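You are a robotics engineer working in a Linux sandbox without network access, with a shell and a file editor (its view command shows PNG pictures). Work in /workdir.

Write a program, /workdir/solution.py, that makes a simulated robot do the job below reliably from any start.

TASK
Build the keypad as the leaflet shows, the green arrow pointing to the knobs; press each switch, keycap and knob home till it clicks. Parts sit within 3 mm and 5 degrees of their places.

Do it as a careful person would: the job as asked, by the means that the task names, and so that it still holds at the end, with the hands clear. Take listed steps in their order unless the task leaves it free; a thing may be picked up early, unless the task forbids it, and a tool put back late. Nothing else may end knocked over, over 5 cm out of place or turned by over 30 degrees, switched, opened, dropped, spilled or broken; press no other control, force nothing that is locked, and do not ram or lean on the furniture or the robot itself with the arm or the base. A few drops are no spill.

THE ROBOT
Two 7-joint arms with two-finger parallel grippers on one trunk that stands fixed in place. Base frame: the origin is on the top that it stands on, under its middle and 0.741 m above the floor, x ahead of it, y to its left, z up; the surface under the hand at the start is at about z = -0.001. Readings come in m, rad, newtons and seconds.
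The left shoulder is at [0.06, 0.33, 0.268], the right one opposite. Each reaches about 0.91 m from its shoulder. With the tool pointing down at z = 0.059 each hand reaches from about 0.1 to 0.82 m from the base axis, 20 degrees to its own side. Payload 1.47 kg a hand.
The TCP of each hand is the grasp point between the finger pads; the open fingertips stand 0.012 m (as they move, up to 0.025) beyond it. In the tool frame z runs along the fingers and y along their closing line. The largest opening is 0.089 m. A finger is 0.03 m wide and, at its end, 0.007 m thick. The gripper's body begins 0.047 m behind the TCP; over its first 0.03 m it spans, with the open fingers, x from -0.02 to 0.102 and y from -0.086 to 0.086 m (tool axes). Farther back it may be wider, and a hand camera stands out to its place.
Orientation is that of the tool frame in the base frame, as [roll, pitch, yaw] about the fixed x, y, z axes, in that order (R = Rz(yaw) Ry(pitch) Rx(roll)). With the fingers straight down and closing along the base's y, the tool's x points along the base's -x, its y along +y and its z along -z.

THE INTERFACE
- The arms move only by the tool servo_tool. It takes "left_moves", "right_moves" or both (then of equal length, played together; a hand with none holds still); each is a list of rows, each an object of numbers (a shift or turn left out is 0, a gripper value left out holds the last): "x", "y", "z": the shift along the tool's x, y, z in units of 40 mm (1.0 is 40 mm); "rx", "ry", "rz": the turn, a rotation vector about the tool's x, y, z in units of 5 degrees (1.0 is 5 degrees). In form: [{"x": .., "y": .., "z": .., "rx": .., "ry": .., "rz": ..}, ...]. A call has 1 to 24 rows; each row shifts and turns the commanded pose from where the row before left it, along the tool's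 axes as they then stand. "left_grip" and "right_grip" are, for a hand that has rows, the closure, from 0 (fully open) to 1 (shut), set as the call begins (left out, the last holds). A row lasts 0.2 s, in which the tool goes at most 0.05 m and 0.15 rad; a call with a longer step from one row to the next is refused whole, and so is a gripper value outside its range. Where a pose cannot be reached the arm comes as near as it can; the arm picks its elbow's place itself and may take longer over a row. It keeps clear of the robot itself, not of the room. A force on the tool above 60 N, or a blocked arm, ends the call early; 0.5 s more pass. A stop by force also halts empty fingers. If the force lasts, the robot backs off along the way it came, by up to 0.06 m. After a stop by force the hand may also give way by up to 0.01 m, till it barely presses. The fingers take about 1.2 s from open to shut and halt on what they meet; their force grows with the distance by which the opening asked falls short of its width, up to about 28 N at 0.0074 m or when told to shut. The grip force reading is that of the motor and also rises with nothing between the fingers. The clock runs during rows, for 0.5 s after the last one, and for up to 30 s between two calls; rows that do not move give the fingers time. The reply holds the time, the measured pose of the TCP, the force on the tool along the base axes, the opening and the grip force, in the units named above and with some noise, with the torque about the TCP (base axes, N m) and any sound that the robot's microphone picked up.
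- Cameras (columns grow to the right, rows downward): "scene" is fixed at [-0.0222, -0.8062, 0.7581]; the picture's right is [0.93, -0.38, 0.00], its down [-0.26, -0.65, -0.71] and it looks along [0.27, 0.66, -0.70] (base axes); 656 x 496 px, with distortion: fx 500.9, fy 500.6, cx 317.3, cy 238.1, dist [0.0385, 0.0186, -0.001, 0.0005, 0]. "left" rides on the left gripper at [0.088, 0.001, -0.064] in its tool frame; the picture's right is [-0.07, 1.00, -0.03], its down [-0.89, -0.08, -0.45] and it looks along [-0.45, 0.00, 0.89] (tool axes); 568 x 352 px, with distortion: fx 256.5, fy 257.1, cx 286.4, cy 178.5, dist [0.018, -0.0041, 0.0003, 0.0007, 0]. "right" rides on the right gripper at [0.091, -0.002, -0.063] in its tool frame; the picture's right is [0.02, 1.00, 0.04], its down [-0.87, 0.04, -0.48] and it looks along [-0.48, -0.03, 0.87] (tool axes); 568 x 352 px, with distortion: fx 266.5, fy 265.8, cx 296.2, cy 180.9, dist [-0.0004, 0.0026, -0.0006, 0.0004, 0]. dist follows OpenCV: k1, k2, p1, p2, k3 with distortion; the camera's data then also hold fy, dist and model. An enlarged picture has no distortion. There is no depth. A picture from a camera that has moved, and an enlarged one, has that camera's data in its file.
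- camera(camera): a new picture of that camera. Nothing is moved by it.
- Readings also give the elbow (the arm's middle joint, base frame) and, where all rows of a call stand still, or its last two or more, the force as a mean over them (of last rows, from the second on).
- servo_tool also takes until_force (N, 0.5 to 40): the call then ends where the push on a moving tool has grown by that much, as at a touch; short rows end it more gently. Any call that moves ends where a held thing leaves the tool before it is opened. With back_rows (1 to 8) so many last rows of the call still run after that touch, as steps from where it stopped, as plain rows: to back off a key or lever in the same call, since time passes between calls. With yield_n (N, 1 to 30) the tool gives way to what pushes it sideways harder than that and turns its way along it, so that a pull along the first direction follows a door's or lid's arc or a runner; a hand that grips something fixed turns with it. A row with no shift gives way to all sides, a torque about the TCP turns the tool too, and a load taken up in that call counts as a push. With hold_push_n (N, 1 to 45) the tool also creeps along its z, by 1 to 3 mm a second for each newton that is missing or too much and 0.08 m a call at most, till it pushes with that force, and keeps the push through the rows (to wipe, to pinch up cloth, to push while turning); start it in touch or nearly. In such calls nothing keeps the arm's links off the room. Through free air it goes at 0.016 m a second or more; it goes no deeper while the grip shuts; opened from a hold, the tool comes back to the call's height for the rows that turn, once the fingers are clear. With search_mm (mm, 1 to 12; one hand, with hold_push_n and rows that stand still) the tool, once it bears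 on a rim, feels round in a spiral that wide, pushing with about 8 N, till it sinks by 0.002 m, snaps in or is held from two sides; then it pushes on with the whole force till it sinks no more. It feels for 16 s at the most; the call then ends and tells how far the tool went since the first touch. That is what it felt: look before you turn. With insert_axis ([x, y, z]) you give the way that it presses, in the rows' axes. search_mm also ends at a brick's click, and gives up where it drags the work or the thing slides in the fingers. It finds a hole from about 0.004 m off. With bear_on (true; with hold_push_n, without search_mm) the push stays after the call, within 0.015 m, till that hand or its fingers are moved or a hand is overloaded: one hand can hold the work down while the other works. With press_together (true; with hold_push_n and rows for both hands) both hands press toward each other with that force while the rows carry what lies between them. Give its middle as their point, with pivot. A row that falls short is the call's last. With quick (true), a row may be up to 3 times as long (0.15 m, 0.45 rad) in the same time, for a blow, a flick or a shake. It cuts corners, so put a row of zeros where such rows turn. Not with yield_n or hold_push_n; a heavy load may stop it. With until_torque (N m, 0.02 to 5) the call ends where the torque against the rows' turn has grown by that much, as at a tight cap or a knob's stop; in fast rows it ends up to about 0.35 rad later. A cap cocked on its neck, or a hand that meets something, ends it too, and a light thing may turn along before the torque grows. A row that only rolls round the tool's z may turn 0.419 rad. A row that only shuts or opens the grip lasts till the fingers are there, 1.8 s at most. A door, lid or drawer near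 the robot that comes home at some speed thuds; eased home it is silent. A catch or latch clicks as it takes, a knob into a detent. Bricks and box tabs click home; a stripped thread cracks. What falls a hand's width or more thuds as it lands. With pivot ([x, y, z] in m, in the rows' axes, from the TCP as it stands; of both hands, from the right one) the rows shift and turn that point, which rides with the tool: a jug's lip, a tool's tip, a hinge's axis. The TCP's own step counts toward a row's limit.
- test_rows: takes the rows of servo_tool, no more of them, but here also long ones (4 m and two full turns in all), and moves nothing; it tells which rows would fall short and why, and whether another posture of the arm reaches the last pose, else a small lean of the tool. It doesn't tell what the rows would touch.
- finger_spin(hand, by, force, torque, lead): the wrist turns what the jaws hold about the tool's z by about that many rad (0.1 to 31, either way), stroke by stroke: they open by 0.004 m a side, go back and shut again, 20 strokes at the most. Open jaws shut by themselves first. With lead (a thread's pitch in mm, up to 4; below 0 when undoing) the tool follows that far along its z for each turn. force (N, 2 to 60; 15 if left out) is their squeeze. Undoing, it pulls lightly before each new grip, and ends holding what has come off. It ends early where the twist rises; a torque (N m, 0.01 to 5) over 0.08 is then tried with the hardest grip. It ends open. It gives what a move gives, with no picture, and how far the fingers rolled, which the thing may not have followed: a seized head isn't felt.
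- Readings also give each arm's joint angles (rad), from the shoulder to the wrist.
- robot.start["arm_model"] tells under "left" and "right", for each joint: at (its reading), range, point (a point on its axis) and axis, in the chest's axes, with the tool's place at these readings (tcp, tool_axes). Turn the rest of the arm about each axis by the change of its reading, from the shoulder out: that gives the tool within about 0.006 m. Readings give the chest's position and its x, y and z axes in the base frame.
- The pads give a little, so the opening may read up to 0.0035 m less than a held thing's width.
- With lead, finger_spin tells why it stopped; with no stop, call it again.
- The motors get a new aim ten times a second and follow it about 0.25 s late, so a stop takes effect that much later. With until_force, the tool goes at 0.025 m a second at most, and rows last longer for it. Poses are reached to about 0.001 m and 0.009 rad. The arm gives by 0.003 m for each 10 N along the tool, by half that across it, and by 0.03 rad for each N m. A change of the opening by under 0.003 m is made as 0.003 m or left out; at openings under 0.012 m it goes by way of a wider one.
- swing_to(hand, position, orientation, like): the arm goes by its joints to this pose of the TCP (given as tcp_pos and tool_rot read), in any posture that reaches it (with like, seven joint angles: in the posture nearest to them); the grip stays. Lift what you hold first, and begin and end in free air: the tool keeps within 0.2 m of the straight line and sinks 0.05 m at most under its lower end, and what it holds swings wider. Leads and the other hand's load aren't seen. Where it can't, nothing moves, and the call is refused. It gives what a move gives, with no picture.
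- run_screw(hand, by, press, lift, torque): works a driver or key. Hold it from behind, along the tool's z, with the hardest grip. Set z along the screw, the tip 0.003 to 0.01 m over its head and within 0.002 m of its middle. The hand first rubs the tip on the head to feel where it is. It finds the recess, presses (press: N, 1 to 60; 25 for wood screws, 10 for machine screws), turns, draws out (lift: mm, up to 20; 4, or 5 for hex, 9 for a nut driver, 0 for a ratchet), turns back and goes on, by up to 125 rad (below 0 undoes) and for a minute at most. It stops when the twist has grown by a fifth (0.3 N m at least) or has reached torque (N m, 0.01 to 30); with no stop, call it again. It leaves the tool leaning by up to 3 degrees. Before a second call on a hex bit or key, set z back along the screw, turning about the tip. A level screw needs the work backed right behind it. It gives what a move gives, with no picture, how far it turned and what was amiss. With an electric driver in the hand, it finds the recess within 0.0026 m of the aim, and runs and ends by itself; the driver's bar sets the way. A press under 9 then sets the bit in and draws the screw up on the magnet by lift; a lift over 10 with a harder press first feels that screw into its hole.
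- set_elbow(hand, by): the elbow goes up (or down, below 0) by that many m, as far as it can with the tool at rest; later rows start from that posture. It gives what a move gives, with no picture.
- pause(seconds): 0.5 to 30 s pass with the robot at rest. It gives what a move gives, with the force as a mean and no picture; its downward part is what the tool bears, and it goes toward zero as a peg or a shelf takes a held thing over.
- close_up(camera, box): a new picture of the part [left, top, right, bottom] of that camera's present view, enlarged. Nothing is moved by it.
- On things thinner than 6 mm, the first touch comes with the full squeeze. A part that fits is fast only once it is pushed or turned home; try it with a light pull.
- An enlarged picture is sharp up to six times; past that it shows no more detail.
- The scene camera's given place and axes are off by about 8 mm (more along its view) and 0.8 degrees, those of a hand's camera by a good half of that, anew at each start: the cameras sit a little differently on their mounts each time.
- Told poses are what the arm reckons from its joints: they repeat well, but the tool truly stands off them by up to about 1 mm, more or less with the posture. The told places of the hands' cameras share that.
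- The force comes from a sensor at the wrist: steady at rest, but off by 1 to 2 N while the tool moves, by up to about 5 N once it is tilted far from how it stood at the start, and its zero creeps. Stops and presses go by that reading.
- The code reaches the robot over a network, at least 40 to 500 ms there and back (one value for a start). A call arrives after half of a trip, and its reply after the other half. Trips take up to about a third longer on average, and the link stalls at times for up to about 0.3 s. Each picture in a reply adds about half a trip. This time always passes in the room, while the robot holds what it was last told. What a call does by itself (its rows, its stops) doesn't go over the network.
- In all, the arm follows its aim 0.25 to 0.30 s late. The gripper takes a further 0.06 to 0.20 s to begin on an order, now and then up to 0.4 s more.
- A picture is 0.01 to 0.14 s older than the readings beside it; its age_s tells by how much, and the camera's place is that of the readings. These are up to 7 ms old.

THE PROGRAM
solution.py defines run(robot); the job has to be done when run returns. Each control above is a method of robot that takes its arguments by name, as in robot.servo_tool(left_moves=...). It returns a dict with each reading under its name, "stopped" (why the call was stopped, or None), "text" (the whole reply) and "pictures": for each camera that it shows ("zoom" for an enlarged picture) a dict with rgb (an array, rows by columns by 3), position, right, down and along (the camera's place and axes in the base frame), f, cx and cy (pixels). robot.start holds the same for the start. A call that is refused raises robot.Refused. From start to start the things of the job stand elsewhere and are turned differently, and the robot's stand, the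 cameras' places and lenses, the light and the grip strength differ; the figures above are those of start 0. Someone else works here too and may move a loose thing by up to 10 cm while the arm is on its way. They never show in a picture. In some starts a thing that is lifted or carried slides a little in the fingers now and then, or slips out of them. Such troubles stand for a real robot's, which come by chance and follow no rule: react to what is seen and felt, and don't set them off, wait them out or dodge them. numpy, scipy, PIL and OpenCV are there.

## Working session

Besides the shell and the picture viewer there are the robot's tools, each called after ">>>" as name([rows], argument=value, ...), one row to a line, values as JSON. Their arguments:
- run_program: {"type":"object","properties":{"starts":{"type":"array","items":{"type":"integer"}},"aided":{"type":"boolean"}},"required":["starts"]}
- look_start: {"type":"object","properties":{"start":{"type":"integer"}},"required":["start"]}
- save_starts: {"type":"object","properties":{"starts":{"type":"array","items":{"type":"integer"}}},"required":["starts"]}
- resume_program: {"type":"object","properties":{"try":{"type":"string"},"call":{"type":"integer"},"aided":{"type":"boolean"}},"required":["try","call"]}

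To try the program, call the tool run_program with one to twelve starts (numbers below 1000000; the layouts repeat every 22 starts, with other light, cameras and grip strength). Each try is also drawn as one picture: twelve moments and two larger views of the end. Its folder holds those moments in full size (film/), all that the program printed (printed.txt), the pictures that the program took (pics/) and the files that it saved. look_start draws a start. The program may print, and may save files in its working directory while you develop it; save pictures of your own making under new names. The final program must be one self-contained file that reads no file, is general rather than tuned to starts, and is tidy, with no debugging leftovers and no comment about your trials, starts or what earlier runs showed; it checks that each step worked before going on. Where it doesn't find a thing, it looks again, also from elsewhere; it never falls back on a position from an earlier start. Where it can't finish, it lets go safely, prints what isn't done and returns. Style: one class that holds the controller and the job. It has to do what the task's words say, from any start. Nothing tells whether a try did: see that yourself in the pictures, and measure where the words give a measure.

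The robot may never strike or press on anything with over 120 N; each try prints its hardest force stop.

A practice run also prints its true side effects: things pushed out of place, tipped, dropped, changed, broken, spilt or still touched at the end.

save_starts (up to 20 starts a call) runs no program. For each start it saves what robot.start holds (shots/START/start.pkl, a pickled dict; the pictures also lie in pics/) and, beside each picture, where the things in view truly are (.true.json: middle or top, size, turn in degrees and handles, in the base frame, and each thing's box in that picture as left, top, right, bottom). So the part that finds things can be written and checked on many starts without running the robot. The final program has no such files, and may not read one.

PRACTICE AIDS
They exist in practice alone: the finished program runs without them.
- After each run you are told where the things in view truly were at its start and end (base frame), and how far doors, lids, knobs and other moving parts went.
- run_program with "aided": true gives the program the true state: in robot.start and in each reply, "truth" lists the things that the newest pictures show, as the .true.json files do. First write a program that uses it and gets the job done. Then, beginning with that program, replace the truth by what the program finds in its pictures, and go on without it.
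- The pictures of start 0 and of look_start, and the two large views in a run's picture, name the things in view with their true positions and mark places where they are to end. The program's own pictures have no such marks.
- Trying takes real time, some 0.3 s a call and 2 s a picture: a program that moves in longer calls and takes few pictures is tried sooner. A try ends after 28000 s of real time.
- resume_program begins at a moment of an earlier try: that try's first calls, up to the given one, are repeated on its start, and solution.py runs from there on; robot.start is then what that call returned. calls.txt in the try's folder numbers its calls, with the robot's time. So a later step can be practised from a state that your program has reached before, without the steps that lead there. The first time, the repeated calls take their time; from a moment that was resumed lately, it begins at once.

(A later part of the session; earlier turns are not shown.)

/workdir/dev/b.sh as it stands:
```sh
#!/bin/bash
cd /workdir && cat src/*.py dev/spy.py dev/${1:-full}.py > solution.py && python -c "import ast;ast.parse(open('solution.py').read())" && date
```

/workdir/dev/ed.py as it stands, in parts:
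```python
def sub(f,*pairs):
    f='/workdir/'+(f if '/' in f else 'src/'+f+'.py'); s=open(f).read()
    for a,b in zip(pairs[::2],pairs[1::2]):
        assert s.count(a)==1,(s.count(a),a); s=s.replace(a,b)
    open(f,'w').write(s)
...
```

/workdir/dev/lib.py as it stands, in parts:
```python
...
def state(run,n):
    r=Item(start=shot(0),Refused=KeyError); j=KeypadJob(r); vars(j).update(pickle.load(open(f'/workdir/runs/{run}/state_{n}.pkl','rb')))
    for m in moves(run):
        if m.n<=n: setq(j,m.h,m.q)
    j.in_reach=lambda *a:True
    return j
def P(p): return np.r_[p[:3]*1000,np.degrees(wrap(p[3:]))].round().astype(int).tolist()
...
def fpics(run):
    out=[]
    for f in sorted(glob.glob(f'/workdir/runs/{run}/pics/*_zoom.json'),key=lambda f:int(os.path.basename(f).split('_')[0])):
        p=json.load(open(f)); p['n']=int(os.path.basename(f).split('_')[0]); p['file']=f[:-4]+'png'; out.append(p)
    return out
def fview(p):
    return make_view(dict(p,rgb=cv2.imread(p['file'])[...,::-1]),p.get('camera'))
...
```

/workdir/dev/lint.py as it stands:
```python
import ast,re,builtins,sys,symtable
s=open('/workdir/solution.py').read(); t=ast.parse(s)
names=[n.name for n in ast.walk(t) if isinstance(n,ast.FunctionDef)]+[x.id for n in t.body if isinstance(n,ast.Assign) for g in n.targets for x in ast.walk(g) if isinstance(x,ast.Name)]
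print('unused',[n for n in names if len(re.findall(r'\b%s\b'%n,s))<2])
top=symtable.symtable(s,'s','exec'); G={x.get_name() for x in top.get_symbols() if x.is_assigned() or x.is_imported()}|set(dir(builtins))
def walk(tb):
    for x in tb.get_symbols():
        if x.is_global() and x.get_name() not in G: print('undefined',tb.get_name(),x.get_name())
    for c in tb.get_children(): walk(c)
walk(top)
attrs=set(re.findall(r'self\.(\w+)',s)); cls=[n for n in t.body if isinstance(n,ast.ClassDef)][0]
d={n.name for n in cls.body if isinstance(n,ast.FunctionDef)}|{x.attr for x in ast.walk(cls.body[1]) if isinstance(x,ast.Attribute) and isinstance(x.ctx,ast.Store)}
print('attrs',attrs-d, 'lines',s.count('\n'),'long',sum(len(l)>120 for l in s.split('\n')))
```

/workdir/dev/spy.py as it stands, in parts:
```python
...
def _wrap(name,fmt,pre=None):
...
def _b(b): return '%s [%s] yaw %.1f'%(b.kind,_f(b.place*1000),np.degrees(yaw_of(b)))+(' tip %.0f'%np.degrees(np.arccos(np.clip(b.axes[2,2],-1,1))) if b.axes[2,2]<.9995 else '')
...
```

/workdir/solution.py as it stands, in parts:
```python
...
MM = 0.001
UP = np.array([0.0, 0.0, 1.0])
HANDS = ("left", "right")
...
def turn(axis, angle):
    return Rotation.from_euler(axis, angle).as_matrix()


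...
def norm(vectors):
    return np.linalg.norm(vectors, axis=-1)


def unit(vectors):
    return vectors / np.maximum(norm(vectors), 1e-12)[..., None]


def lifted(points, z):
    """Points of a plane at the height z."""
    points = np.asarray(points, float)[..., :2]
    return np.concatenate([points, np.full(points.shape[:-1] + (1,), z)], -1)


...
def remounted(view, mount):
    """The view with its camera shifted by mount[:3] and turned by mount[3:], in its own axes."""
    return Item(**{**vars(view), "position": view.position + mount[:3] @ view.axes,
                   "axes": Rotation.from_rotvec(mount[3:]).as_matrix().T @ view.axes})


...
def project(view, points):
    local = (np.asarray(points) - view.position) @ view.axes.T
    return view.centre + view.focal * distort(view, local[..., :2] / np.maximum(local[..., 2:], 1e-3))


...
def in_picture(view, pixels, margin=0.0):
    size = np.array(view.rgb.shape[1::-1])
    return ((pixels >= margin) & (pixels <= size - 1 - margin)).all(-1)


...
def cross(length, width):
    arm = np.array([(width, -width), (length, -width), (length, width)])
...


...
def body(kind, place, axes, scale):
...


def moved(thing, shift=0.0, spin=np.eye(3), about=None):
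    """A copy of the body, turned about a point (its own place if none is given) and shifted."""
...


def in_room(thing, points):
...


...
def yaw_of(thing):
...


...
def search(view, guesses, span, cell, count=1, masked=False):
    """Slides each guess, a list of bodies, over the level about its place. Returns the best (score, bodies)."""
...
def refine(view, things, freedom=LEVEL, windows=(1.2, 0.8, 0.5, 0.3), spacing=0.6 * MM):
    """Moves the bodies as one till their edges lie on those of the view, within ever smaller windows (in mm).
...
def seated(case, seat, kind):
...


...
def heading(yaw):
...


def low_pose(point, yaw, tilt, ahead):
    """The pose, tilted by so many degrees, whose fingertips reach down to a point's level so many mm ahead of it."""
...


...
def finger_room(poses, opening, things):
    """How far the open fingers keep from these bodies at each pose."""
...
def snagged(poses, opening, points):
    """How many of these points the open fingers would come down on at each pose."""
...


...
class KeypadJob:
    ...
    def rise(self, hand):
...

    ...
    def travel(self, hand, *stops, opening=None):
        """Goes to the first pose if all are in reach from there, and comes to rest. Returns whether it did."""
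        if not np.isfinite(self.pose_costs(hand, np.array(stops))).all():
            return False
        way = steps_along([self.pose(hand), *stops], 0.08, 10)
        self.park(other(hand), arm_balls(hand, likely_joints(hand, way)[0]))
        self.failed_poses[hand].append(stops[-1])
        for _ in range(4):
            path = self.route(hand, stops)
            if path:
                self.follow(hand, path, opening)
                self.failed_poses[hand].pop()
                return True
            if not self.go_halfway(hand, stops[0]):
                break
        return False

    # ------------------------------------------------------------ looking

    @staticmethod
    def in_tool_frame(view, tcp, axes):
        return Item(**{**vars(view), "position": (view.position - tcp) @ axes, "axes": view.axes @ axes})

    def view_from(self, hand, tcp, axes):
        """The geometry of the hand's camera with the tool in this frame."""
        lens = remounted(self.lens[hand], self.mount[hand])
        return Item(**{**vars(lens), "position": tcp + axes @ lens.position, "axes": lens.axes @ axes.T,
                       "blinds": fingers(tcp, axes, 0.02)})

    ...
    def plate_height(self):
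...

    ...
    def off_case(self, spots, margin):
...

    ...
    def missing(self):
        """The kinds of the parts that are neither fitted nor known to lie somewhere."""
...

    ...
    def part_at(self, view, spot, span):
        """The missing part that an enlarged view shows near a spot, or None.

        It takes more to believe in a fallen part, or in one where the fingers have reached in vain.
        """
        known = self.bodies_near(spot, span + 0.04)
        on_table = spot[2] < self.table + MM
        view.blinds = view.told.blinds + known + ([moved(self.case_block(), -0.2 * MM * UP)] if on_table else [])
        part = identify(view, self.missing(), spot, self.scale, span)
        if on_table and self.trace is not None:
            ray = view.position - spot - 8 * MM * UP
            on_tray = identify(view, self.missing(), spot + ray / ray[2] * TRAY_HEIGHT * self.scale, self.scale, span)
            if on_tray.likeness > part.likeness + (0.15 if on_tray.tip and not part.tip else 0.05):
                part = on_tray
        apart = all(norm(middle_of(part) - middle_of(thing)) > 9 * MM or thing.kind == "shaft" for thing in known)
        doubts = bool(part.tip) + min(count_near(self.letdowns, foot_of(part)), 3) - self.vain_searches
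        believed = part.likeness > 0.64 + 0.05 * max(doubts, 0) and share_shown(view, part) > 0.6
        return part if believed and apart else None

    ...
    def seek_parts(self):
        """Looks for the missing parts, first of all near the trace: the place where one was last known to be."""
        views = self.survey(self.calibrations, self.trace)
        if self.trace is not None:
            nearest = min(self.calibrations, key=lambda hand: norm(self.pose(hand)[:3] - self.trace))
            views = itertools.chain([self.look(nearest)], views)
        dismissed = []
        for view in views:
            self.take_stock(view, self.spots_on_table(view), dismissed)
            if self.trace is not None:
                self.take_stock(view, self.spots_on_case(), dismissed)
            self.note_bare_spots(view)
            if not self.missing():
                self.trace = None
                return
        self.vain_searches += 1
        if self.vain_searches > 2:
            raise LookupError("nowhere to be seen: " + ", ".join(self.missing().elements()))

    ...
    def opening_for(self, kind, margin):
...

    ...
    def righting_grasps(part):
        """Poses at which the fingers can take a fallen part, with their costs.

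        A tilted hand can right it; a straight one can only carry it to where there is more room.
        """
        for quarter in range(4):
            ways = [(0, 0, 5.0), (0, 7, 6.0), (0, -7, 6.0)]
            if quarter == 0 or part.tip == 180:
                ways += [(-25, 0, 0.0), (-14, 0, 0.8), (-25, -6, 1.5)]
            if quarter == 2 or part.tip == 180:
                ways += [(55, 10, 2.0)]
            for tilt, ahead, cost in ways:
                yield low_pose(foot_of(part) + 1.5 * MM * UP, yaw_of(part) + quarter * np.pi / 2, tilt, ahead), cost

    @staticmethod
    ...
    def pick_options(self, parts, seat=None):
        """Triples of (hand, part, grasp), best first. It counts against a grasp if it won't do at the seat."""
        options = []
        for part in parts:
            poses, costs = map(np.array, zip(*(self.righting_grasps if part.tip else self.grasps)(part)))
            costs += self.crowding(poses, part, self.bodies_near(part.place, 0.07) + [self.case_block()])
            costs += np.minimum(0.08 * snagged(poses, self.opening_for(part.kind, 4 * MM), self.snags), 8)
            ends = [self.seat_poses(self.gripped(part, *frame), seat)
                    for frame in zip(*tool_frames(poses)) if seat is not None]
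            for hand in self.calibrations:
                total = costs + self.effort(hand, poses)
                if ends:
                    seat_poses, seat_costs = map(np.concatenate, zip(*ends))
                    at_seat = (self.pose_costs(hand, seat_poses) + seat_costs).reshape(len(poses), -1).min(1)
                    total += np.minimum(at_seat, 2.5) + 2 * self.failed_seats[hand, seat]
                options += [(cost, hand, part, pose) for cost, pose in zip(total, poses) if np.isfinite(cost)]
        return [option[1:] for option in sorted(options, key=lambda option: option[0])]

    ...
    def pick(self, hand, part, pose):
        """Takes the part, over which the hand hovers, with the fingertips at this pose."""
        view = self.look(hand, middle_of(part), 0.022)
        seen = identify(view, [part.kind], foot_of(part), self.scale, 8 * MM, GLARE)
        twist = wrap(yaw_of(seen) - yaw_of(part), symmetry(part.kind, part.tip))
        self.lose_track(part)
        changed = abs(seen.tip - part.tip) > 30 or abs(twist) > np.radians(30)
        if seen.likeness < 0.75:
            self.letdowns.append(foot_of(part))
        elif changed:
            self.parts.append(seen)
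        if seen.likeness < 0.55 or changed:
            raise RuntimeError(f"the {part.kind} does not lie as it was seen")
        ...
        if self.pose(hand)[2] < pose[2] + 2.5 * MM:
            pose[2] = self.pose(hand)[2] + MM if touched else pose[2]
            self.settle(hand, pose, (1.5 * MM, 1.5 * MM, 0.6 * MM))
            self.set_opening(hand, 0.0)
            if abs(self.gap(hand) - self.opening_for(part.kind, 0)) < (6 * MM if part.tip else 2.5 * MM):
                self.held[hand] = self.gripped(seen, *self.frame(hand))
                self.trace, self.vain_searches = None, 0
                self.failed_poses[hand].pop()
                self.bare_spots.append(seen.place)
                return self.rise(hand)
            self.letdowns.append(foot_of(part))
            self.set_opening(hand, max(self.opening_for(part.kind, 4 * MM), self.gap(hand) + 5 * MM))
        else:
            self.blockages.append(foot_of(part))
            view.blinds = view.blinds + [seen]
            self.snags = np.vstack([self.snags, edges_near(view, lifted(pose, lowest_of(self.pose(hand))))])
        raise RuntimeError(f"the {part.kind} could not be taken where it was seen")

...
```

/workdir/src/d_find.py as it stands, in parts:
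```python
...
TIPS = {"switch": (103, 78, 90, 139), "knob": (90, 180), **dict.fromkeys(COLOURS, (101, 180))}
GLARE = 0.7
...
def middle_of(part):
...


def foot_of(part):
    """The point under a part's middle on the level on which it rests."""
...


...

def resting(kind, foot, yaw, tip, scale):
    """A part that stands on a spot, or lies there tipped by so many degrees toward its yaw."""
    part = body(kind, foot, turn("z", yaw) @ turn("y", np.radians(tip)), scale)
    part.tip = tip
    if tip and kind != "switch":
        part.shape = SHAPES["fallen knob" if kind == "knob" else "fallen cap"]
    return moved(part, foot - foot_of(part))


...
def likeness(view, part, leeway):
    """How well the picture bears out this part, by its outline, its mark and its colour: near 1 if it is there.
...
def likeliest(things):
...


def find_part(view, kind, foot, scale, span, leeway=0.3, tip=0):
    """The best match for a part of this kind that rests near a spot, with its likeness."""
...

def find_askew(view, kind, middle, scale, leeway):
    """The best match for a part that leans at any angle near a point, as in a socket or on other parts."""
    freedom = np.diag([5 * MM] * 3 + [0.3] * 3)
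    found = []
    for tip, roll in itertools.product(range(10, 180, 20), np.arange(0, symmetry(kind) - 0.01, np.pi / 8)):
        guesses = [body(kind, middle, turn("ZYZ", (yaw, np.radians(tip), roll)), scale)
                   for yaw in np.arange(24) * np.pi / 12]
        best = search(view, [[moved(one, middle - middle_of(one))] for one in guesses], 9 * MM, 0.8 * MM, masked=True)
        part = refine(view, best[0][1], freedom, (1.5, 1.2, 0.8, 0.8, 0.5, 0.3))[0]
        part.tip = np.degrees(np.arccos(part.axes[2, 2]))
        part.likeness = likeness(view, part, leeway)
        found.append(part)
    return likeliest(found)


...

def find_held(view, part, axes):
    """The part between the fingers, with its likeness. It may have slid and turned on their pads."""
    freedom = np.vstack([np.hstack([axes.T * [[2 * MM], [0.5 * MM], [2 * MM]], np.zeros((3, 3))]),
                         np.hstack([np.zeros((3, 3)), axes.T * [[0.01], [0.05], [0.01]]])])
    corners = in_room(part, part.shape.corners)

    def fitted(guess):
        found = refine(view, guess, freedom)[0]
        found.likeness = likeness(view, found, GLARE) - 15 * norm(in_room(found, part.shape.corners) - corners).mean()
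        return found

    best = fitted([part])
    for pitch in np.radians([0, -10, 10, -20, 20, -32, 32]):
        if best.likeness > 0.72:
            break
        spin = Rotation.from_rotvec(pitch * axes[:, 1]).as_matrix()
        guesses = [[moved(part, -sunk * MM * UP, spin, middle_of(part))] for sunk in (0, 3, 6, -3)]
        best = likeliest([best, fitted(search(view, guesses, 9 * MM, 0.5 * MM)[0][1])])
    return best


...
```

View /workdir/view/a.png

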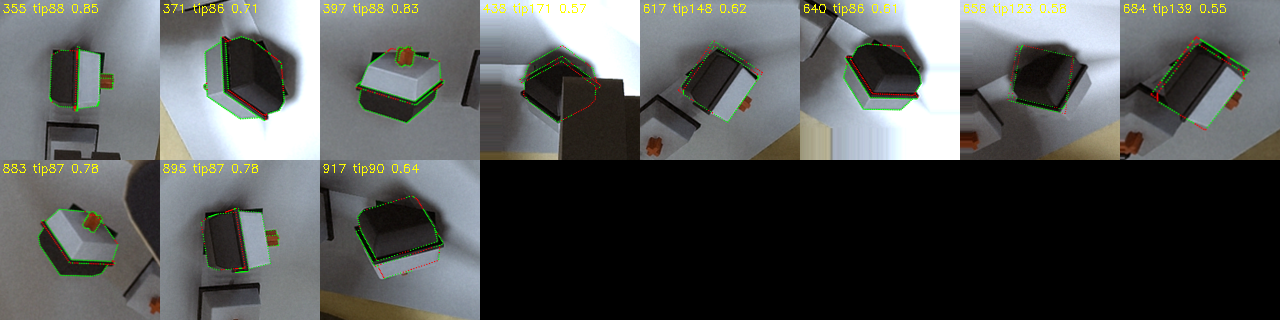

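```bash
cd /workdir; cat dev/ed.py; cat > /tmp/e.py <<'EOF'
exec(open('/workdir/dev/ed.py').read())
s=open('/workdir/src/d_find.py').read()
a=s.index('def find_askew'); b=s.index('def find_held')
s=s[:a]+'''def find_askew(view, rough, leeway):
    """The best match near a rough one for a part that leans at any angle, as in a socket or on other parts."""
    kind, middle = rough.kind, middle_of(rough)
    freedom = np.diag([5 * MM] * 3 + [0.3] * 3)
    found = []
    for tip, roll in itertools.product(range(10, 180, 20), [0] if kind == "knob" else [-34, -11, 11, 34]):
        guesses = [resting(kind, middle, yaw, tip, rough.scale, roll) for yaw in np.arange(24) * np.pi / 12]
        best = search(view, [[moved(one, middle - middle_of(one))] for one in guesses], 9 * MM, 0.8 * MM, masked=True)
        part = refine(view, best[0][1], freedom, (1.5, 1.2, 0.8, 0.8, 0.5, 0.3))[0]
        part.likeness = likeness(view, part, leeway)
        found.append(part)
    return likeliest(found)


def identify(view, kinds, foot, scale, span, leeway=0.3, thorough=False):
    """The best match near a spot among these kinds. A part is taken to lie only if that fits clearly better.

    A thorough search also allows for a part that leans.
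    """
    found = [find_part(view, kind, foot, scale, span, leeway) for kind in kinds]
    for part in sorted(found, key=lambda part: -part.likeness)[:2]:
        found += [find_part(view, part.kind, foot, scale, span, leeway, tip) for tip in TIPS[part.kind]]
    best = max(found, key=lambda part: part.likeness - (0.1 if part.tip else 0.0))
    if thorough and 0.2 < best.likeness < 0.75:
        askew = find_askew(view, best, leeway)
        if askew.likeness > max(best.likeness + 0.12, 0.7):
            return askew
    return best


'''+s[b:]
open('/workdir/src/d_find.py','w').write(s)
sub('d_find',
'''def resting(kind, foot, yaw, tip, scale):
    """A part that stands on a spot, or lies there tipped by so many degrees toward its yaw."""
    part = body(kind, foot, turn("z", yaw) @ turn("y", np.radians(tip)), scale)''',
'''def resting(kind, foot, yaw, tip, scale, roll=0):
    """A part that stands on a spot, or lies there tipped toward its yaw and rolled by so many degrees."""
    part = body(kind, foot, turn("ZYZ", [yaw, *np.radians([tip, roll])]), scale)''')
sub('g_job',
'''part = identify(view, self.missing(), spot, self.scale, span)
''','''part = identify(view, self.missing(), spot, self.scale, span, thorough=self.vain_searches > 0)
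''',
'''self.vain_searches > 2''','''self.vain_searches > 3''',
'''self.scale, 8 * MM, GLARE)
        twist''','''self.scale, 8 * MM, GLARE, thorough=part.tip > 0)
        twist''',
'''        for quarter in range(4):
            ways = [(0, 0, 5.0), (0, 7, 6.0), (0, -7, 6.0)]
            if quarter == 0 or part.tip == 180:
                ways += [(-25, 0, 0.0), (-14, 0, 0.8), (-25, -6, 1.5)]
            if quarter == 2 or part.tip == 180:
                ways += [(55, 10, 2.0)]
            for tilt, ahead, cost in ways:
                yield low_pose(foot_of(part) + 1.5 * MM * UP, yaw_of(part) + quarter * np.pi / 2, tilt, ahead), cost
''','''        levels = np.arange(foot_of(part)[2] + 1.5 * MM, middle_of(part)[2] - MM, 3 * MM)
        for quarter, (rank, level) in itertools.product(range(4), enumerate(levels)):
            ways = [(0, 0, 5.0), (0, 7, 6.0), (0, -7, 6.0)]
            if part.tip > (50 if quarter == 0 else 160):
                ways += [(-25, 0, 0.0), (-14, 0, 0.8), (-25, -6, 1.5)]
            if part.tip > (50 if quarter == 2 else 160):
                ways += [(55, 10, 2.0)]
            for tilt, ahead, cost in ways:
                yaw = yaw_of(part) + quarter * np.pi / 2
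                yield low_pose(lifted(middle_of(part), level), yaw, tilt, ahead), cost + 2 * rank
''',
'''            costs += np.minimum(0.08 * snagged(poses, self.opening_for(part.kind, 4 * MM), self.snags), 8)
''','''            opening = self.opening_for(part.kind, 4 * MM)
            costs += np.minimum(0.08 * snagged(poses, opening, self.snags), 8)
            costs += 6 * (finger_room(poses, opening, [part]) < MM)
''')
EOF
python /tmp/e.py; cat src/*.py > solution.py; python dev/lint.py
cat > /tmp/t.py <<'EOF'
exec(open('/workdir/dev/lib.py').read())
j=state('031_start4407',267); j.parts=[p for p in j.parts if p.kind!='switch']; j.held=dict.fromkeys(HANDS)
j.case=moved(j.case,np.array([.136,.029,0])-lifted(j.case.place,0)); T=np.array([.121,.004,.022]); j.trace=T; j.vain_searches=1
last=None
for p in fpics('030_start4407'):
    if p['n']<340: continue
    v=fview(p); u=project(v,T); d=v.focal[0]/norm(T-v.position)*1e-3
    if not(in_picture(v,u,40) and d>2.2) or last is not None and norm(v.position-last)<.001: continue
    last=v.position
    v.rgb=(v.rgb/j.white).astype('f4'); w=remounted(v,j.mount['right' if v.position[1]<0 else 'left']); w.told=v
    f=j.part_at(w,in_room(j.case,(0,-.024,0)),.028)
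    print(p['n'],f and (f.tip,round(f.likeness,2),middle_of(f)*1000,[(h,P(q)) for h,_,q in j.pick_options([f])[:2]]))
EOF
python /tmp/t.py
cat >> dev/spy.py <<'EOF'
_wrap('find_askew',lambda o,*a:o.likeness>.6 and 'ASKEW '+_b(o)+' like %.2f'%o.likeness)
EOF
```

```text
def sub(f,*pairs):
    f='/workdir/'+(f if '/' in f else 'src/'+f+'.py'); s=open(f).read()
    for a,b in zip(pairs[::2],pairs[1::2]):
        assert s.count(a)==1,(s.count(a),a); s=s.replace(a,b)
    open(f,'w').write(s)
def redef(f,name,new):
    """replace a function or method"""
    import re
    f='/workdir/src/'+f+'.py'; s=open(f).read(); m=re.search(r'^( *)def %s\('%name,s,re.M); ind=m.group(1)
    e=re.compile(r'\n+(?= {0,%d}\S)|\n*\Z'%len(ind)).search(s,m.end())
    open(f,'w').write(s[:m.start()]+new.strip('\n')+s[e.start():] if new else s[:m.start()]+s[e.end():])
unused ['__init__']
attrs set() lines 2000 long 0
355 (90, np.float64(0.83), array([119.758,   4.802,  21.641]), [])
371 (10, np.float64(0.79), array([121.35 ,  32.709,  20.24 ]), [('left', [128, 36, 19, 25, 0]), ('left', [115, 30, 19, 25, 0])])
397 (70, np.float64(0.83), array([120.306,   5.873,  20.343]), [])
438 None
617 None
640 (10, np.float64(0.77), array([120.859,  24.677,  21.482]), [])
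656 None
684 None
883 (10, np.float64(0.77), array([121.371,  26.592,  18.679]), [])
895 None
917 None
```

```bash
cd /workdir; cat > /tmp/e.py <<'EOF'
exec(open('/workdir/dev/ed.py').read())
sub('g_job',
'''    @staticmethod
    def righting_grasps(part):''','''    def righting_grasps(self, part):''',
'''        levels = np.arange(foot_of(part)[2] + 1.5 * MM, middle_of(part)[2] - MM, 3 * MM)
''','''        ground = self.table if self.off_case(middle_of(part)[None], 0)[0] else self.plate_height()
        levels = max(foot_of(part)[2], ground) + np.array([1.5, 4.5, 7.5]) * MM
''',
'''        apart = all(norm(middle_of(part) - middle_of(thing)) > 9 * MM or thing.kind == "shaft" for thing in known)
''','''        offsets = [(thing.kind, middle_of(thing) - middle_of(part)) for thing in known if thing.kind != "shaft"]
        along = unit(middle_of(part) - view.position)
        apart = all(norm(np.cross(offset, along) if kind == part.kind else offset) > 9 * MM for kind, offset in offsets)
''')
EOF
python /tmp/e.py; cat src/*.py > solution.py; python dev/lint.py
python - <<'EOF'
s=open('/tmp/t.py').read()
s=s.replace("w=remounted(v,j.mount['right' if v.position[1]<0 else 'left'])","w=min((remounted(v,j.mount[h]) for h in HANDS),key=lambda w:(lambda s:norm(find_part(w,'switch',s.place,j.scale,.012).place-s.place))(seated(j.case,5,'switch')))")
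open('/tmp/t.py','w').write(s)
EOF
python /tmp/t.py
```

```text
unused ['__init__']
attrs set() lines 2002 long 0
355 (90, np.float64(0.83), array([119.758,   4.802,  21.641]), [('left', [120, 5, 29, -155, -14]), ('right', [120, 5, 29, -155, -14])])
371 None
397 (70, np.float64(0.83), array([120.306,   5.873,  20.343]), [('left', [120, 6, 29, -150, -14]), ('right', [120, 6, 29, -150, -14])])
438 None
617 None
640 None
656 None
684 None
883 (90, np.float64(0.79), array([121.113,   5.902,  19.353]), [('left', [121, 6, 29, -155, -14]), ('left', [121, 6, 20, -65, 0])])
895 None
917 None
```

```bash
cd /workdir; cat > /tmp/e.py <<'EOF'
exec(open('/workdir/dev/ed.py').read())
sub('g_job',
'''            opening = self.opening_for(part.kind, 4 * MM)
            costs += np.minimum(0.08 * snagged(poses, opening, self.snags), 8)
            costs += 6 * (finger_room(poses, opening, [part]) < MM)
''','''            costs += np.minimum(0.08 * snagged(poses, self.opening_for(part.kind, 4 * MM), self.snags), 8)
''',
'''            for tilt, ahead, cost in ways:
                yaw = yaw_of(part) + quarter * np.pi / 2
                yield low_pose(lifted(middle_of(part), level), yaw, tilt, ahead), cost + 2 * rank
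''','''            yaw = yaw_of(part) + quarter * np.pi / 2
            aslant = 1 - abs(heading(yaw + np.pi / 2) @ part.axes).max()
            for tilt, ahead, cost in ways:
                yield low_pose(lifted(middle_of(part), level), yaw, tilt, ahead), cost + 2 * rank + 20 * aslant
''',
'''                self.failed_poses[hand].pop()
                self.bare_spots.append(seen.place)
                return self.rise(hand)
''','''                self.bare_spots.append(seen.place)
                self.rise(hand)
                self.failed_poses[hand].pop()
                return
''')
EOF
python /tmp/e.py; cat src/*.py > solution.py; python dev/lint.py; python /tmp/t.py | grep -v None; sed -i 's/^        if norm(j.leaflet.origin.*$//' dev/sab2.py; dev/b.sh sab2
```

```text
unused ['__init__']
attrs set() lines 2002 long 0
355 (90, np.float64(0.83), array([119.758,   4.802,  21.641]), [('left', [120, 5, 20, -65, 0]), ('right', [120, 5, 20, -65, 0])])
397 (70, np.float64(0.83), array([120.306,   5.873,  20.343]), [('left', [120, 6, 20, -60, 0]), ('right', [120, 6, 20, -60, 0])])
883 (90, np.float64(0.79), array([121.113,   5.902,  19.353]), [('left', [121, 6, 20, -65, 0]), ('right', [121, 6, 20, -65, 0])])
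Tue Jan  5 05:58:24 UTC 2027
```

>>> run_program(starts=[27,28,65,30,38,315,309,310], aided=true)

```text
start 27: the program ran to its end; ended at 1373 s after 884 calls; force stops 0; side effects: none; picture: runs/032_start27/film.png
truly, at the start (base frame, m): keypad case middle [0.232, -0.102, 0.01], turned 3.0 degrees; key switch middle [0.251, 0.227, 0.0], turned -168.0 degrees; purple keycap middle [0.387, -0.062, -0.001], turned -57.0 degrees; key switch middle [0.392, -0.105, 0.0], turned 50.0 degrees; green keycap middle [0.232, -0.231, -0.001], turned 165.0 degrees; key switch middle [0.124, 0.006, 0.0], turned -178.0 degrees; black keycap middle [0.357, -0.467, -0.001], turned -48.0 degrees; key switch middle [0.401, -0.218, 0.0], turned 77.0 degrees; yellow keycap middle [0.294, -0.193, -0.001], turned 121.0 degrees; key switch middle [0.251, 0.28, 0.0], turned -32.0 degrees; white keycap middle [0.34, -0.197, -0.001], turned 44.0 degrees; key switch middle [0.104, 0.072, 0.0], turned 151.0 degrees; red keycap middle [0.388, -0.014, -0.001], turned -52.0 degrees; key switch middle [0.138, 0.251, 0.0], turned 170.0 degrees; blue keycap middle [0.447, -0.369, -0.001], turned 43.0 degrees; brass knob middle [0.337, 0.036, 0.0], turned 157.0 degrees
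truly, at the end (base frame, m): keypad case middle [0.232, -0.102, 0.01], turned 3.0 degrees; purple keycap middle [0.185, -0.083, 0.027], turned -87.0 degrees; key switch middle [0.185, -0.083, 0.017], turned 93.0 degrees; green keycap middle [0.21, -0.082, 0.027], turned 3.0 degrees; black keycap middle [0.235, -0.081, 0.027], turned -87.0 degrees; key switch middle [0.21, -0.082, 0.017], turned 93.0 degrees; yellow keycap middle [0.175, -0.128, 0.027], turned 93.0 degrees; key switch middle [0.225, -0.125, 0.017], turned -87.0 degrees; white keycap middle [0.2, -0.126, 0.027], turned 3.0 degrees; red keycap middle [0.225, -0.125, 0.027], turned -87.0 degrees; key switch middle [0.249, -0.124, 0.017], turned -177.0 degrees; blue keycap middle [0.249, -0.124, 0.027], turned 93.0 degrees; brass knob middle [0.285, -0.078, 0.025], turned 161.0 degrees; brass knob middle [0.287, -0.122, 0.025], turned 72.0 degrees; leaflet middle [0.563, 0.058, 0.134], turned -47.0 degrees
The keypad is built.

start 28: the program ran to its end; ended at 1420 s after 1040 calls; force stops 0; side effects: none; picture: runs/032_start28/film.png
truly, at the start (base frame, m): keypad case middle [0.339, 0.11, 0.017], turned -92.0 degrees; key switch middle [0.383, 0.492, 0.007], turned 50.0 degrees; black keycap middle [0.25, -0.041, 0.006], turned 94.0 degrees; key switch middle [0.161, 0.019, 0.007], turned 39.0 degrees; green keycap middle [0.312, -0.088, 0.006], turned 18.0 degrees; key switch middle [0.128, 0.149, 0.007], turned 91.0 degrees; white keycap middle [0.263, -0.215, 0.006], turned 2.0 degrees; key switch middle [0.38, 0.337, 0.007], turned 171.0 degrees; yellow keycap middle [0.207, 0.016, 0.006], turned -162.0 degrees; key switch middle [0.331, 0.28, 0.007],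 turned 120.0 degrees; purple keycap middle [0.446, -0.168, 0.006], turned 95.0 degrees; key switch middle [0.379, 0.28, 0.007], turned -133.0 degrees; blue keycap middle [0.185, -0.112, 0.006], turned 35.0 degrees; key switch middle [0.367, 0.426, 0.007], turned -47.0 degrees; red keycap middle [0.31, 0.231, 0.006], turned 80.0 degrees; brass knob middle [0.431, -0.24, 0.007], turned -103.0 degrees
truly, at the end (base frame, m): keypad case middle [0.338, 0.109, 0.017], turned -92.0 degrees; key switch middle [0.36, 0.105, 0.025], turned 88.0 degrees; black keycap middle [0.362, 0.156, 0.035], turned 88.0 degrees; key switch middle [0.361, 0.131, 0.025], turned 88.0 degrees; green keycap middle [0.361, 0.131, 0.035], turned -92.0 degrees; key switch middle [0.316, 0.145, 0.025], turned 178.0 degrees; white keycap middle [0.36, 0.105, 0.035], turned -2.0 degrees; key switch middle [0.314, 0.094, 0.025], turned 88.0 degrees; yellow keycap middle [0.317, 0.171, 0.035], turned 178.0 degrees; key switch middle [0.317, 0.171, 0.025], turned 88.0 degrees; purple keycap middle [0.316, 0.145, 0.035], turned -92.0 degrees; key switch middle [0.315, 0.119, 0.025], turned 178.0 degrees; blue keycap middle [0.315, 0.119, 0.035], turned -2.0 degrees; key switch middle [0.362, 0.156, 0.025], turned 88.0 degrees; red keycap middle [0.314, 0.094, 0.035], turned -2.0 degrees; brass knob middle [0.358, 0.053, 0.033], turned -119.0 degrees
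The keypad is built.

start 65: the program ran to its end; ended at 1096 s after 830 calls; force stops 0; side effects: none; picture: runs/032_start65/film.png
truly, at the start (base frame, m): keypad case middle [0.353, 0.036, 0.008], turned 18.0 degrees; key switch middle [0.188, 0.223, -0.001], turned 20.0 degrees; purple keycap middle [0.302, -0.081, -0.003], turned -95.0 degrees; key switch middle [0.255, -0.027, -0.001], turned 97.0 degrees; green keycap middle [0.38, -0.236, -0.003], turned 10.0 degrees; key switch middle [0.262, -0.093, -0.001], turned 143.0 degrees; black keycap middle [0.484, -0.062, -0.003], turned -92.0 degrees; key switch middle [0.451, 0.201, -0.001], turned -19.0 degrees; yellow keycap middle [0.401, -0.133, -0.003], turned -8.0 degrees; key switch middle [0.387, 0.23, -0.001], turned -77.0 degrees; white keycap middle [0.212, -0.038, -0.003], turned -60.0 degrees; key switch middle [0.415, 0.17, -0.001], turned 77.0 degrees; red keycap middle [0.364, -0.097, -0.003], turned 157.0 degrees; key switch middle [0.458, 0.301, -0.001], turned -110.0 degrees; blue keycap middle [0.525, -0.254, -0.003], turned 113.0 degrees; brass knob middle [0.423, -0.217, -0.001], turned 176.0 degrees
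truly, at the end (base frame, m): keypad case middle [0.353, 0.036, 0.008], turned 19.0 degrees; key switch middle [0.304, 0.041, 0.015], turned 18.0 degrees; purple keycap middle [0.304, 0.041, 0.025], turned -71.0 degrees; key switch middle [0.352, 0.012, 0.015], turned -161.0 degrees; green keycap middle [0.327, 0.048, 0.025], turned 19.0 degrees; key switch middle [0.375, 0.019, 0.015], turned -72.0 degrees; black keycap middle [0.35, 0.056, 0.025], turned -71.0 degrees; key switch middle [0.306, -0.004, 0.015], turned 19.0 degrees; yellow keycap middle [0.306, -0.004, 0.025], turned 109.0 degrees; key switch middle [0.327, 0.048, 0.015], turned -161.0 degrees; white keycap middle [0.329, 0.004, 0.025], turned -71.0 degrees; key switch middle [0.35, 0.056, 0.015], turned 109.0 degrees; red keycap middle [0.352, 0.012, 0.025], turned -161.0 degrees; key switch middle [0.329, 0.004, 0.015], turned -71.0 degrees; blue keycap middle [0.375, 0.019, 0.025], turned 18.0 degrees; brass knob middle [0.396, 0.072, 0.023], turned 169.0 degrees
The keypad is built.

start 30: the program ran to its end; ended at 1991 s after 1352 calls; force stops 0; side effects: none; picture: runs/032_start30/film.png
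truly, at the start (base frame, m): keypad case middle [0.321, -0.002, 0.014], turned 72.0 degrees; key switch middle [0.455, 0.31, 0.005], turned -76.0 degrees; purple keycap middle [0.198, -0.088, 0.004], turned 7.0 degrees; key switch middle [0.216, 0.132, 0.005], turned -35.0 degrees; green keycap middle [0.269, 0.221, 0.004], turned 65.0 degrees; key switch middle [0.182, 0.264, 0.005], turned -76.0 degrees; red keycap middle [0.364, -0.299, 0.004], turned -133.0 degrees; key switch middle [0.381, -0.137, 0.005], turned -54.0 degrees; yellow keycap middle [0.43, 0.028, 0.004], turned -61.0 degrees; key switch middle [0.391, 0.455, 0.005], turned 4.0 degrees; black keycap middle [0.306, -0.199, 0.004], turned -45.0 degrees; key switch middle [0.315, 0.144, 0.005], turned -109.0 degrees; blue keycap middle [0.465, -0.231, 0.004], turned -58.0 degrees; key switch middle [0.258, 0.161, 0.005], turned -125.0 degrees; white keycap middle [0.382, 0.129, 0.004], turned 17.0 degrees; brass knob middle [0.224, -0.191, 0.005], turned 56.0 degrees
truly, at the end (base frame, m): keypad case middle [0.321, -0.002, 0.014], turned 72.0 degrees; key switch middle [0.325, -0.063, 0.022], turned -108.0 degrees; purple keycap middle [0.371, -0.041, 0.004], turned -17.0 degrees; key switch middle [0.332, -0.04, 0.022], turned -108.0 degrees; green keycap middle [0.269, 0.221, 0.004], turned 65.0 degrees; key switch middle [0.347, 0.006, 0.022], turned -18.0 degrees; red keycap middle [0.364, -0.299, 0.004], turned -133.0 degrees; key switch middle [0.288, -0.039, 0.022], turned 72.0 degrees; yellow keycap middle [0.43, 0.028, 0.004], turned -61.0 degrees; key switch middle [0.303, 0.007, 0.022], turned -17.0 degrees; black keycap middle [0.306, -0.199, 0.004], turned -45.0 degrees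; key switch middle [0.295, -0.016, 0.022], turned -108.0 degrees; blue keycap middle [0.465, -0.231, 0.004], turned -58.0 degrees; key switch middle [0.34, -0.017, 0.022], turned 162.0 degrees; white keycap middle [0.382, 0.129, 0.004], turned 17.0 degrees; brass knob middle [0.224, -0.191, 0.005], turned 56.0 degrees
Stopped: the purple does not lie as it was seen. Not fitted: purple in seat 1, green in seat 2, red in seat 3, yellow in seat 4, black in seat 5, blue in seat 6, white in seat 7, knob in seat 8, knob in seat 9.

start 38: the program ran to its end; ended at 1232 s after 814 calls; force stops 0; side effects: none; picture: runs/032_start38/film.png
truly, at the start (base frame, m): keypad case middle [0.295, 0.119, 0.008], turned 179.0 degrees; key switch middle [0.306, 0.405, -0.001], turned -67.0 degrees; black keycap middle [0.128, -0.113, -0.003], turned 98.0 degrees; key switch middle [0.474, 0.236, -0.001], turned -70.0 degrees; green keycap middle [0.323, 0.031, -0.003], turned -92.0 degrees; key switch middle [0.457, 0.168, -0.001], turned -15.0 degrees; purple keycap middle [0.265, -0.075, -0.003], turned 104.0 degrees; key switch middle [0.245, 0.258, -0.001], turned -4.0 degrees; yellow keycap middle [0.221, -0.074, -0.003], turned 152.0 degrees; key switch middle [0.386, 0.011, -0.001], turned -115.0 degrees; blue keycap middle [0.251, -0.301, -0.003], turned 123.0 degrees; key switch middle [0.373, -0.06, -0.001], turned 160.0 degrees; white keycap middle [0.201, -0.377, -0.003], turned 123.0 degrees; key switch middle [0.384, 0.478, -0.001], turned 18.0 degrees; red keycap middle [0.288, 0.269, -0.003], turned -90.0 degrees; brass knob middle [0.388, -0.112, -0.001], turned 177.0 degrees
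truly, at the end (base frame, m): keypad case middle [0.294, 0.119, 0.008], turned 180.0 degrees; key switch middle [0.278, 0.142, 0.016], turned 0.0 degrees; black keycap middle [0.34, 0.098, 0.026], turned 90.0 degrees; key switch middle [0.34, 0.098, 0.016], turned 0.0 degrees; green keycap middle [0.315, 0.098, 0.026], turned 180.0 degrees; key switch middle [0.303, 0.142, 0.016], turned -90.0 degrees; purple keycap middle [0.291, 0.098, 0.026], turned 90.0 degrees; yellow keycap middle [0.353, 0.142, 0.026], turned 179.0 degrees; key switch middle [0.291, 0.098, 0.016], turned 180.0 degrees; blue keycap middle [0.328, 0.142, 0.026], turned 90.0 degrees; key switch middle [0.315, 0.098, 0.016], turned 180.0 degrees; white keycap middle [0.303, 0.142, 0.026], turned 90.0 degrees; key switch middle [0.353, 0.142, 0.016], turned 0.0 degrees; red keycap middle [0.278, 0.142, 0.026], turned -90.0 degrees; brass knob middle [0.24, 0.098, 0.024], turned 179.0 degrees; brass knob middle [0.24, 0.143, 0.024], turned 82.0 degrees
The keypad is built.

start 315: the program ran to its end; ended at 1594 s after 1192 calls; force stops 0; side effects: none; picture: runs/032_start315/film.png
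truly, at the start (base frame, m): keypad case middle [0.136, 0.03, 0.013], turned -65.0 degrees; key switch middle [0.041, 0.16, 0.003], turned -33.0 degrees; black keycap middle [0.332, -0.323, 0.002], turned 3.0 degrees; key switch middle [0.096, 0.205, 0.003], turned 32.0 degrees; green keycap middle [0.328, -0.379, 0.002], turned 122.0 degrees; key switch middle [0.214, 0.094, 0.003], turned -80.0 degrees; purple keycap middle [0.339, -0.247, 0.002], turned 119.0 degrees; key switch middle [0.138, 0.369, 0.003], turned 121.0 degrees; yellow keycap middle [0.271, 0.045, 0.002], turned 69.0 degrees; key switch middle [0.328, 0.109, 0.003], turned -87.0 degrees; blue keycap middle [0.254, -0.042, 0.002], turned -165.0 degrees; key switch middle [0.363, 0.287, 0.003], turned 71.0 degrees; white keycap middle [0.278, -0.075, 0.002], turned 65.0 degrees; key switch middle [0.226, 0.381, 0.003], turned -45.0 degrees; red keycap middle [0.244, -0.101, 0.002], turned -76.0 degrees; brass knob middle [0.277, -0.158, 0.003], turned -17.0 degrees
truly, at the end (base frame, m): keypad case middle [0.136, 0.028, 0.013], turned -66.0 degrees; black keycap middle [0.137, 0.08, 0.031], turned 24.0 degrees; green keycap middle [0.147, 0.057, 0.031], turned -67.0 degrees; purple keycap middle [0.157, 0.033, 0.031], turned 113.0 degrees; key switch middle [0.121, 0.003, 0.021], turned 114.0 degrees; yellow keycap middle [0.09, 0.074, 0.031], turned 114.0 degrees; key switch middle [0.137, 0.08, 0.021], turned -66.0 degrees; blue keycap middle [0.1, 0.05, 0.031], turned -157.0 degrees; key switch middle [0.157, 0.033, 0.021], turned 24.0 degrees; white keycap middle [0.111, 0.027, 0.031], turned 24.0 degrees; red keycap middle [0.121, 0.003, 0.031], turned 114.0 degrees; brass knob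 middle [0.178, -0.014, 0.029], turned -91.0 degrees; brass knob middle [0.137, -0.032, 0.029], turned -155.0 degrees; leaflet middle [0.521, -0.035, 0.132], turned -77.0 degrees
The keypad is built.

start 309: the program ran to its end; ended at 2928 s after 1567 calls; force stops 0; side effects: none; picture: runs/032_start309/film.png
truly, at the start (base frame, m): keypad case middle [0.219, 0.15, 0.009], turned -104.0 degrees; key switch middle [0.335, 0.132, -0.001], turned -3.0 degrees; purple keycap middle [0.37, -0.002, -0.002], turned -34.0 degrees; key switch middle [0.433, 0.214, -0.001], turned 137.0 degrees; green keycap middle [0.205, 0.022, -0.002], turned -2.0 degrees; key switch middle [0.499, 0.332, -0.001], turned -55.0 degrees; black keycap middle [0.396, -0.194, -0.002], turned -4.0 degrees; key switch middle [0.253, 0.337, -0.001], turned -89.0 degrees; yellow keycap middle [0.295, -0.002, -0.002], turned 130.0 degrees; key switch middle [0.307, 0.235, -0.001], turned 10.0 degrees; white keycap middle [0.529, -0.193, -0.002], turned 174.0 degrees; key switch middle [0.39, 0.219, -0.001], turned -112.0 degrees; red keycap middle [0.375, -0.123, -0.002], turned 175.0 degrees; key switch middle [0.36, 0.052, -0.001], turned -78.0 degrees; blue keycap middle [0.174, -0.185, -0.002], turned 142.0 degrees; brass knob middle [0.27, -0.107, -0.001], turned -160.0 degrees
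truly, at the end (base frame, m): keypad case middle [0.219, 0.15, 0.009], turned -104.0 degrees; key switch middle [0.108, 0.27, -0.001], turned 163.0 degrees; purple keycap middle [0.37, -0.002, -0.002], turned -34.0 degrees; key switch middle [0.205, 0.19, 0.017], turned -14.0 degrees; green keycap middle [0.205, 0.022, -0.002], turned -2.0 degrees; key switch middle [0.198, 0.165, 0.017], turned -103.0 degrees; black keycap middle [0.396, -0.194, -0.002], turned -4.0 degrees; key switch middle [0.211, 0.215, 0.017], turned -104.0 degrees; yellow keycap middle [0.295, -0.002, -0.002], turned 130.0 degrees; key switch middle [0.245, 0.166, 0.017], turned -104.0 degrees; white keycap middle [0.529, -0.193, -0.002], turned 174.0 degrees; key switch middle [0.239, 0.142, 0.017], turned -104.0 degrees; red keycap middle [0.375, -0.123, -0.002], turned 175.0 degrees; key switch middle [0.252, 0.191, 0.017], turned -104.0 degrees; blue keycap middle [0.174, -0.185, -0.002], turned 142.0 degrees; brass knob middle [0.27, -0.107, -0.001], turned -160.0 degrees
Stopped: nowhere to be seen: switch. Not fitted: switch in seat 7, purple in seat 1, green in seat 2, black in seat 3, yellow in seat 4, white in seat 5, red in seat 6, blue in seat 7, knob in seat 8, knob in seat 9.

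start 310: the program ran to its end; ended at 2073 s after 1449 calls; force stops 0; side effects: none; picture: runs/032_start310/film.png
truly, at the start (base frame, m): keypad case middle [0.181, 0.074, 0.016], turned -10.0 degrees; key switch middle [0.411, 0.144, 0.006], turned 36.0 degrees; black keycap middle [0.336, -0.02, 0.005], turned 102.0 degrees; key switch middle [0.249, 0.521, 0.006], turned -69.0 degrees; green keycap middle [0.281, -0.063, 0.005], turned 136.0 degrees; key switch middle [0.314, 0.168, 0.006], turned 64.0 degrees; white keycap middle [0.342, -0.171, 0.005], turned -82.0 degrees; key switch middle [0.339, 0.066, 0.006], turned 33.0 degrees; yellow keycap middle [0.384, -0.007, 0.005], turned 82.0 degrees; key switch middle [0.304, 0.127, 0.006], turned 51.0 degrees; purple keycap middle [0.38, -0.122, 0.005], turned -49.0 degrees; key switch middle [0.171, 0.22, 0.006], turned 53.0 degrees; blue keycap middle [0.284, -0.124, 0.005], turned -143.0 degrees; key switch middle [0.372, 0.158, 0.006], turned 5.0 degrees; red keycap middle [0.258, -0.314, 0.005], turned -111.0 degrees; brass knob middle [0.463, -0.277, 0.006], turned -156.0 degrees
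truly, at the end (base frame, m): keypad case middle [0.179, 0.074, 0.016], turned -11.0 degrees; key switch middle [0.166, 0.053, 0.024], turned 79.0 degrees; black keycap middle [0.137, 0.104, 0.034], turned 79.0 degrees; key switch middle [0.191, 0.048, 0.024], turned -101.0 degrees; green keycap middle [0.162, 0.1, 0.034], turned -11.0 degrees; key switch middle [0.187, 0.095, 0.024], turned 80.0 degrees; white keycap middle [0.187, 0.095, 0.034], turned -11.0 degrees; key switch middle [0.137, 0.104, 0.024], turned -11.0 degrees; yellow keycap middle [0.116, 0.062, 0.034], turned 79.0 degrees; key switch middle [0.116, 0.062, 0.024], turned 79.0 degrees; purple keycap middle [0.141, 0.058, 0.034], turned -11.0 degrees; key switch middle [0.162, 0.1, 0.024], turned 79.0 degrees; blue keycap middle [0.166, 0.053, 0.034], turned -100.0 degrees; key switch middle [0.141, 0.058, 0.024], turned -11.0 degrees; red keycap middle [0.191, 0.048, 0.034], turned -10.0 degrees; brass knob middle [0.229, 0.041, 0.032], turned -146.0 degrees
The keypad is built.
```

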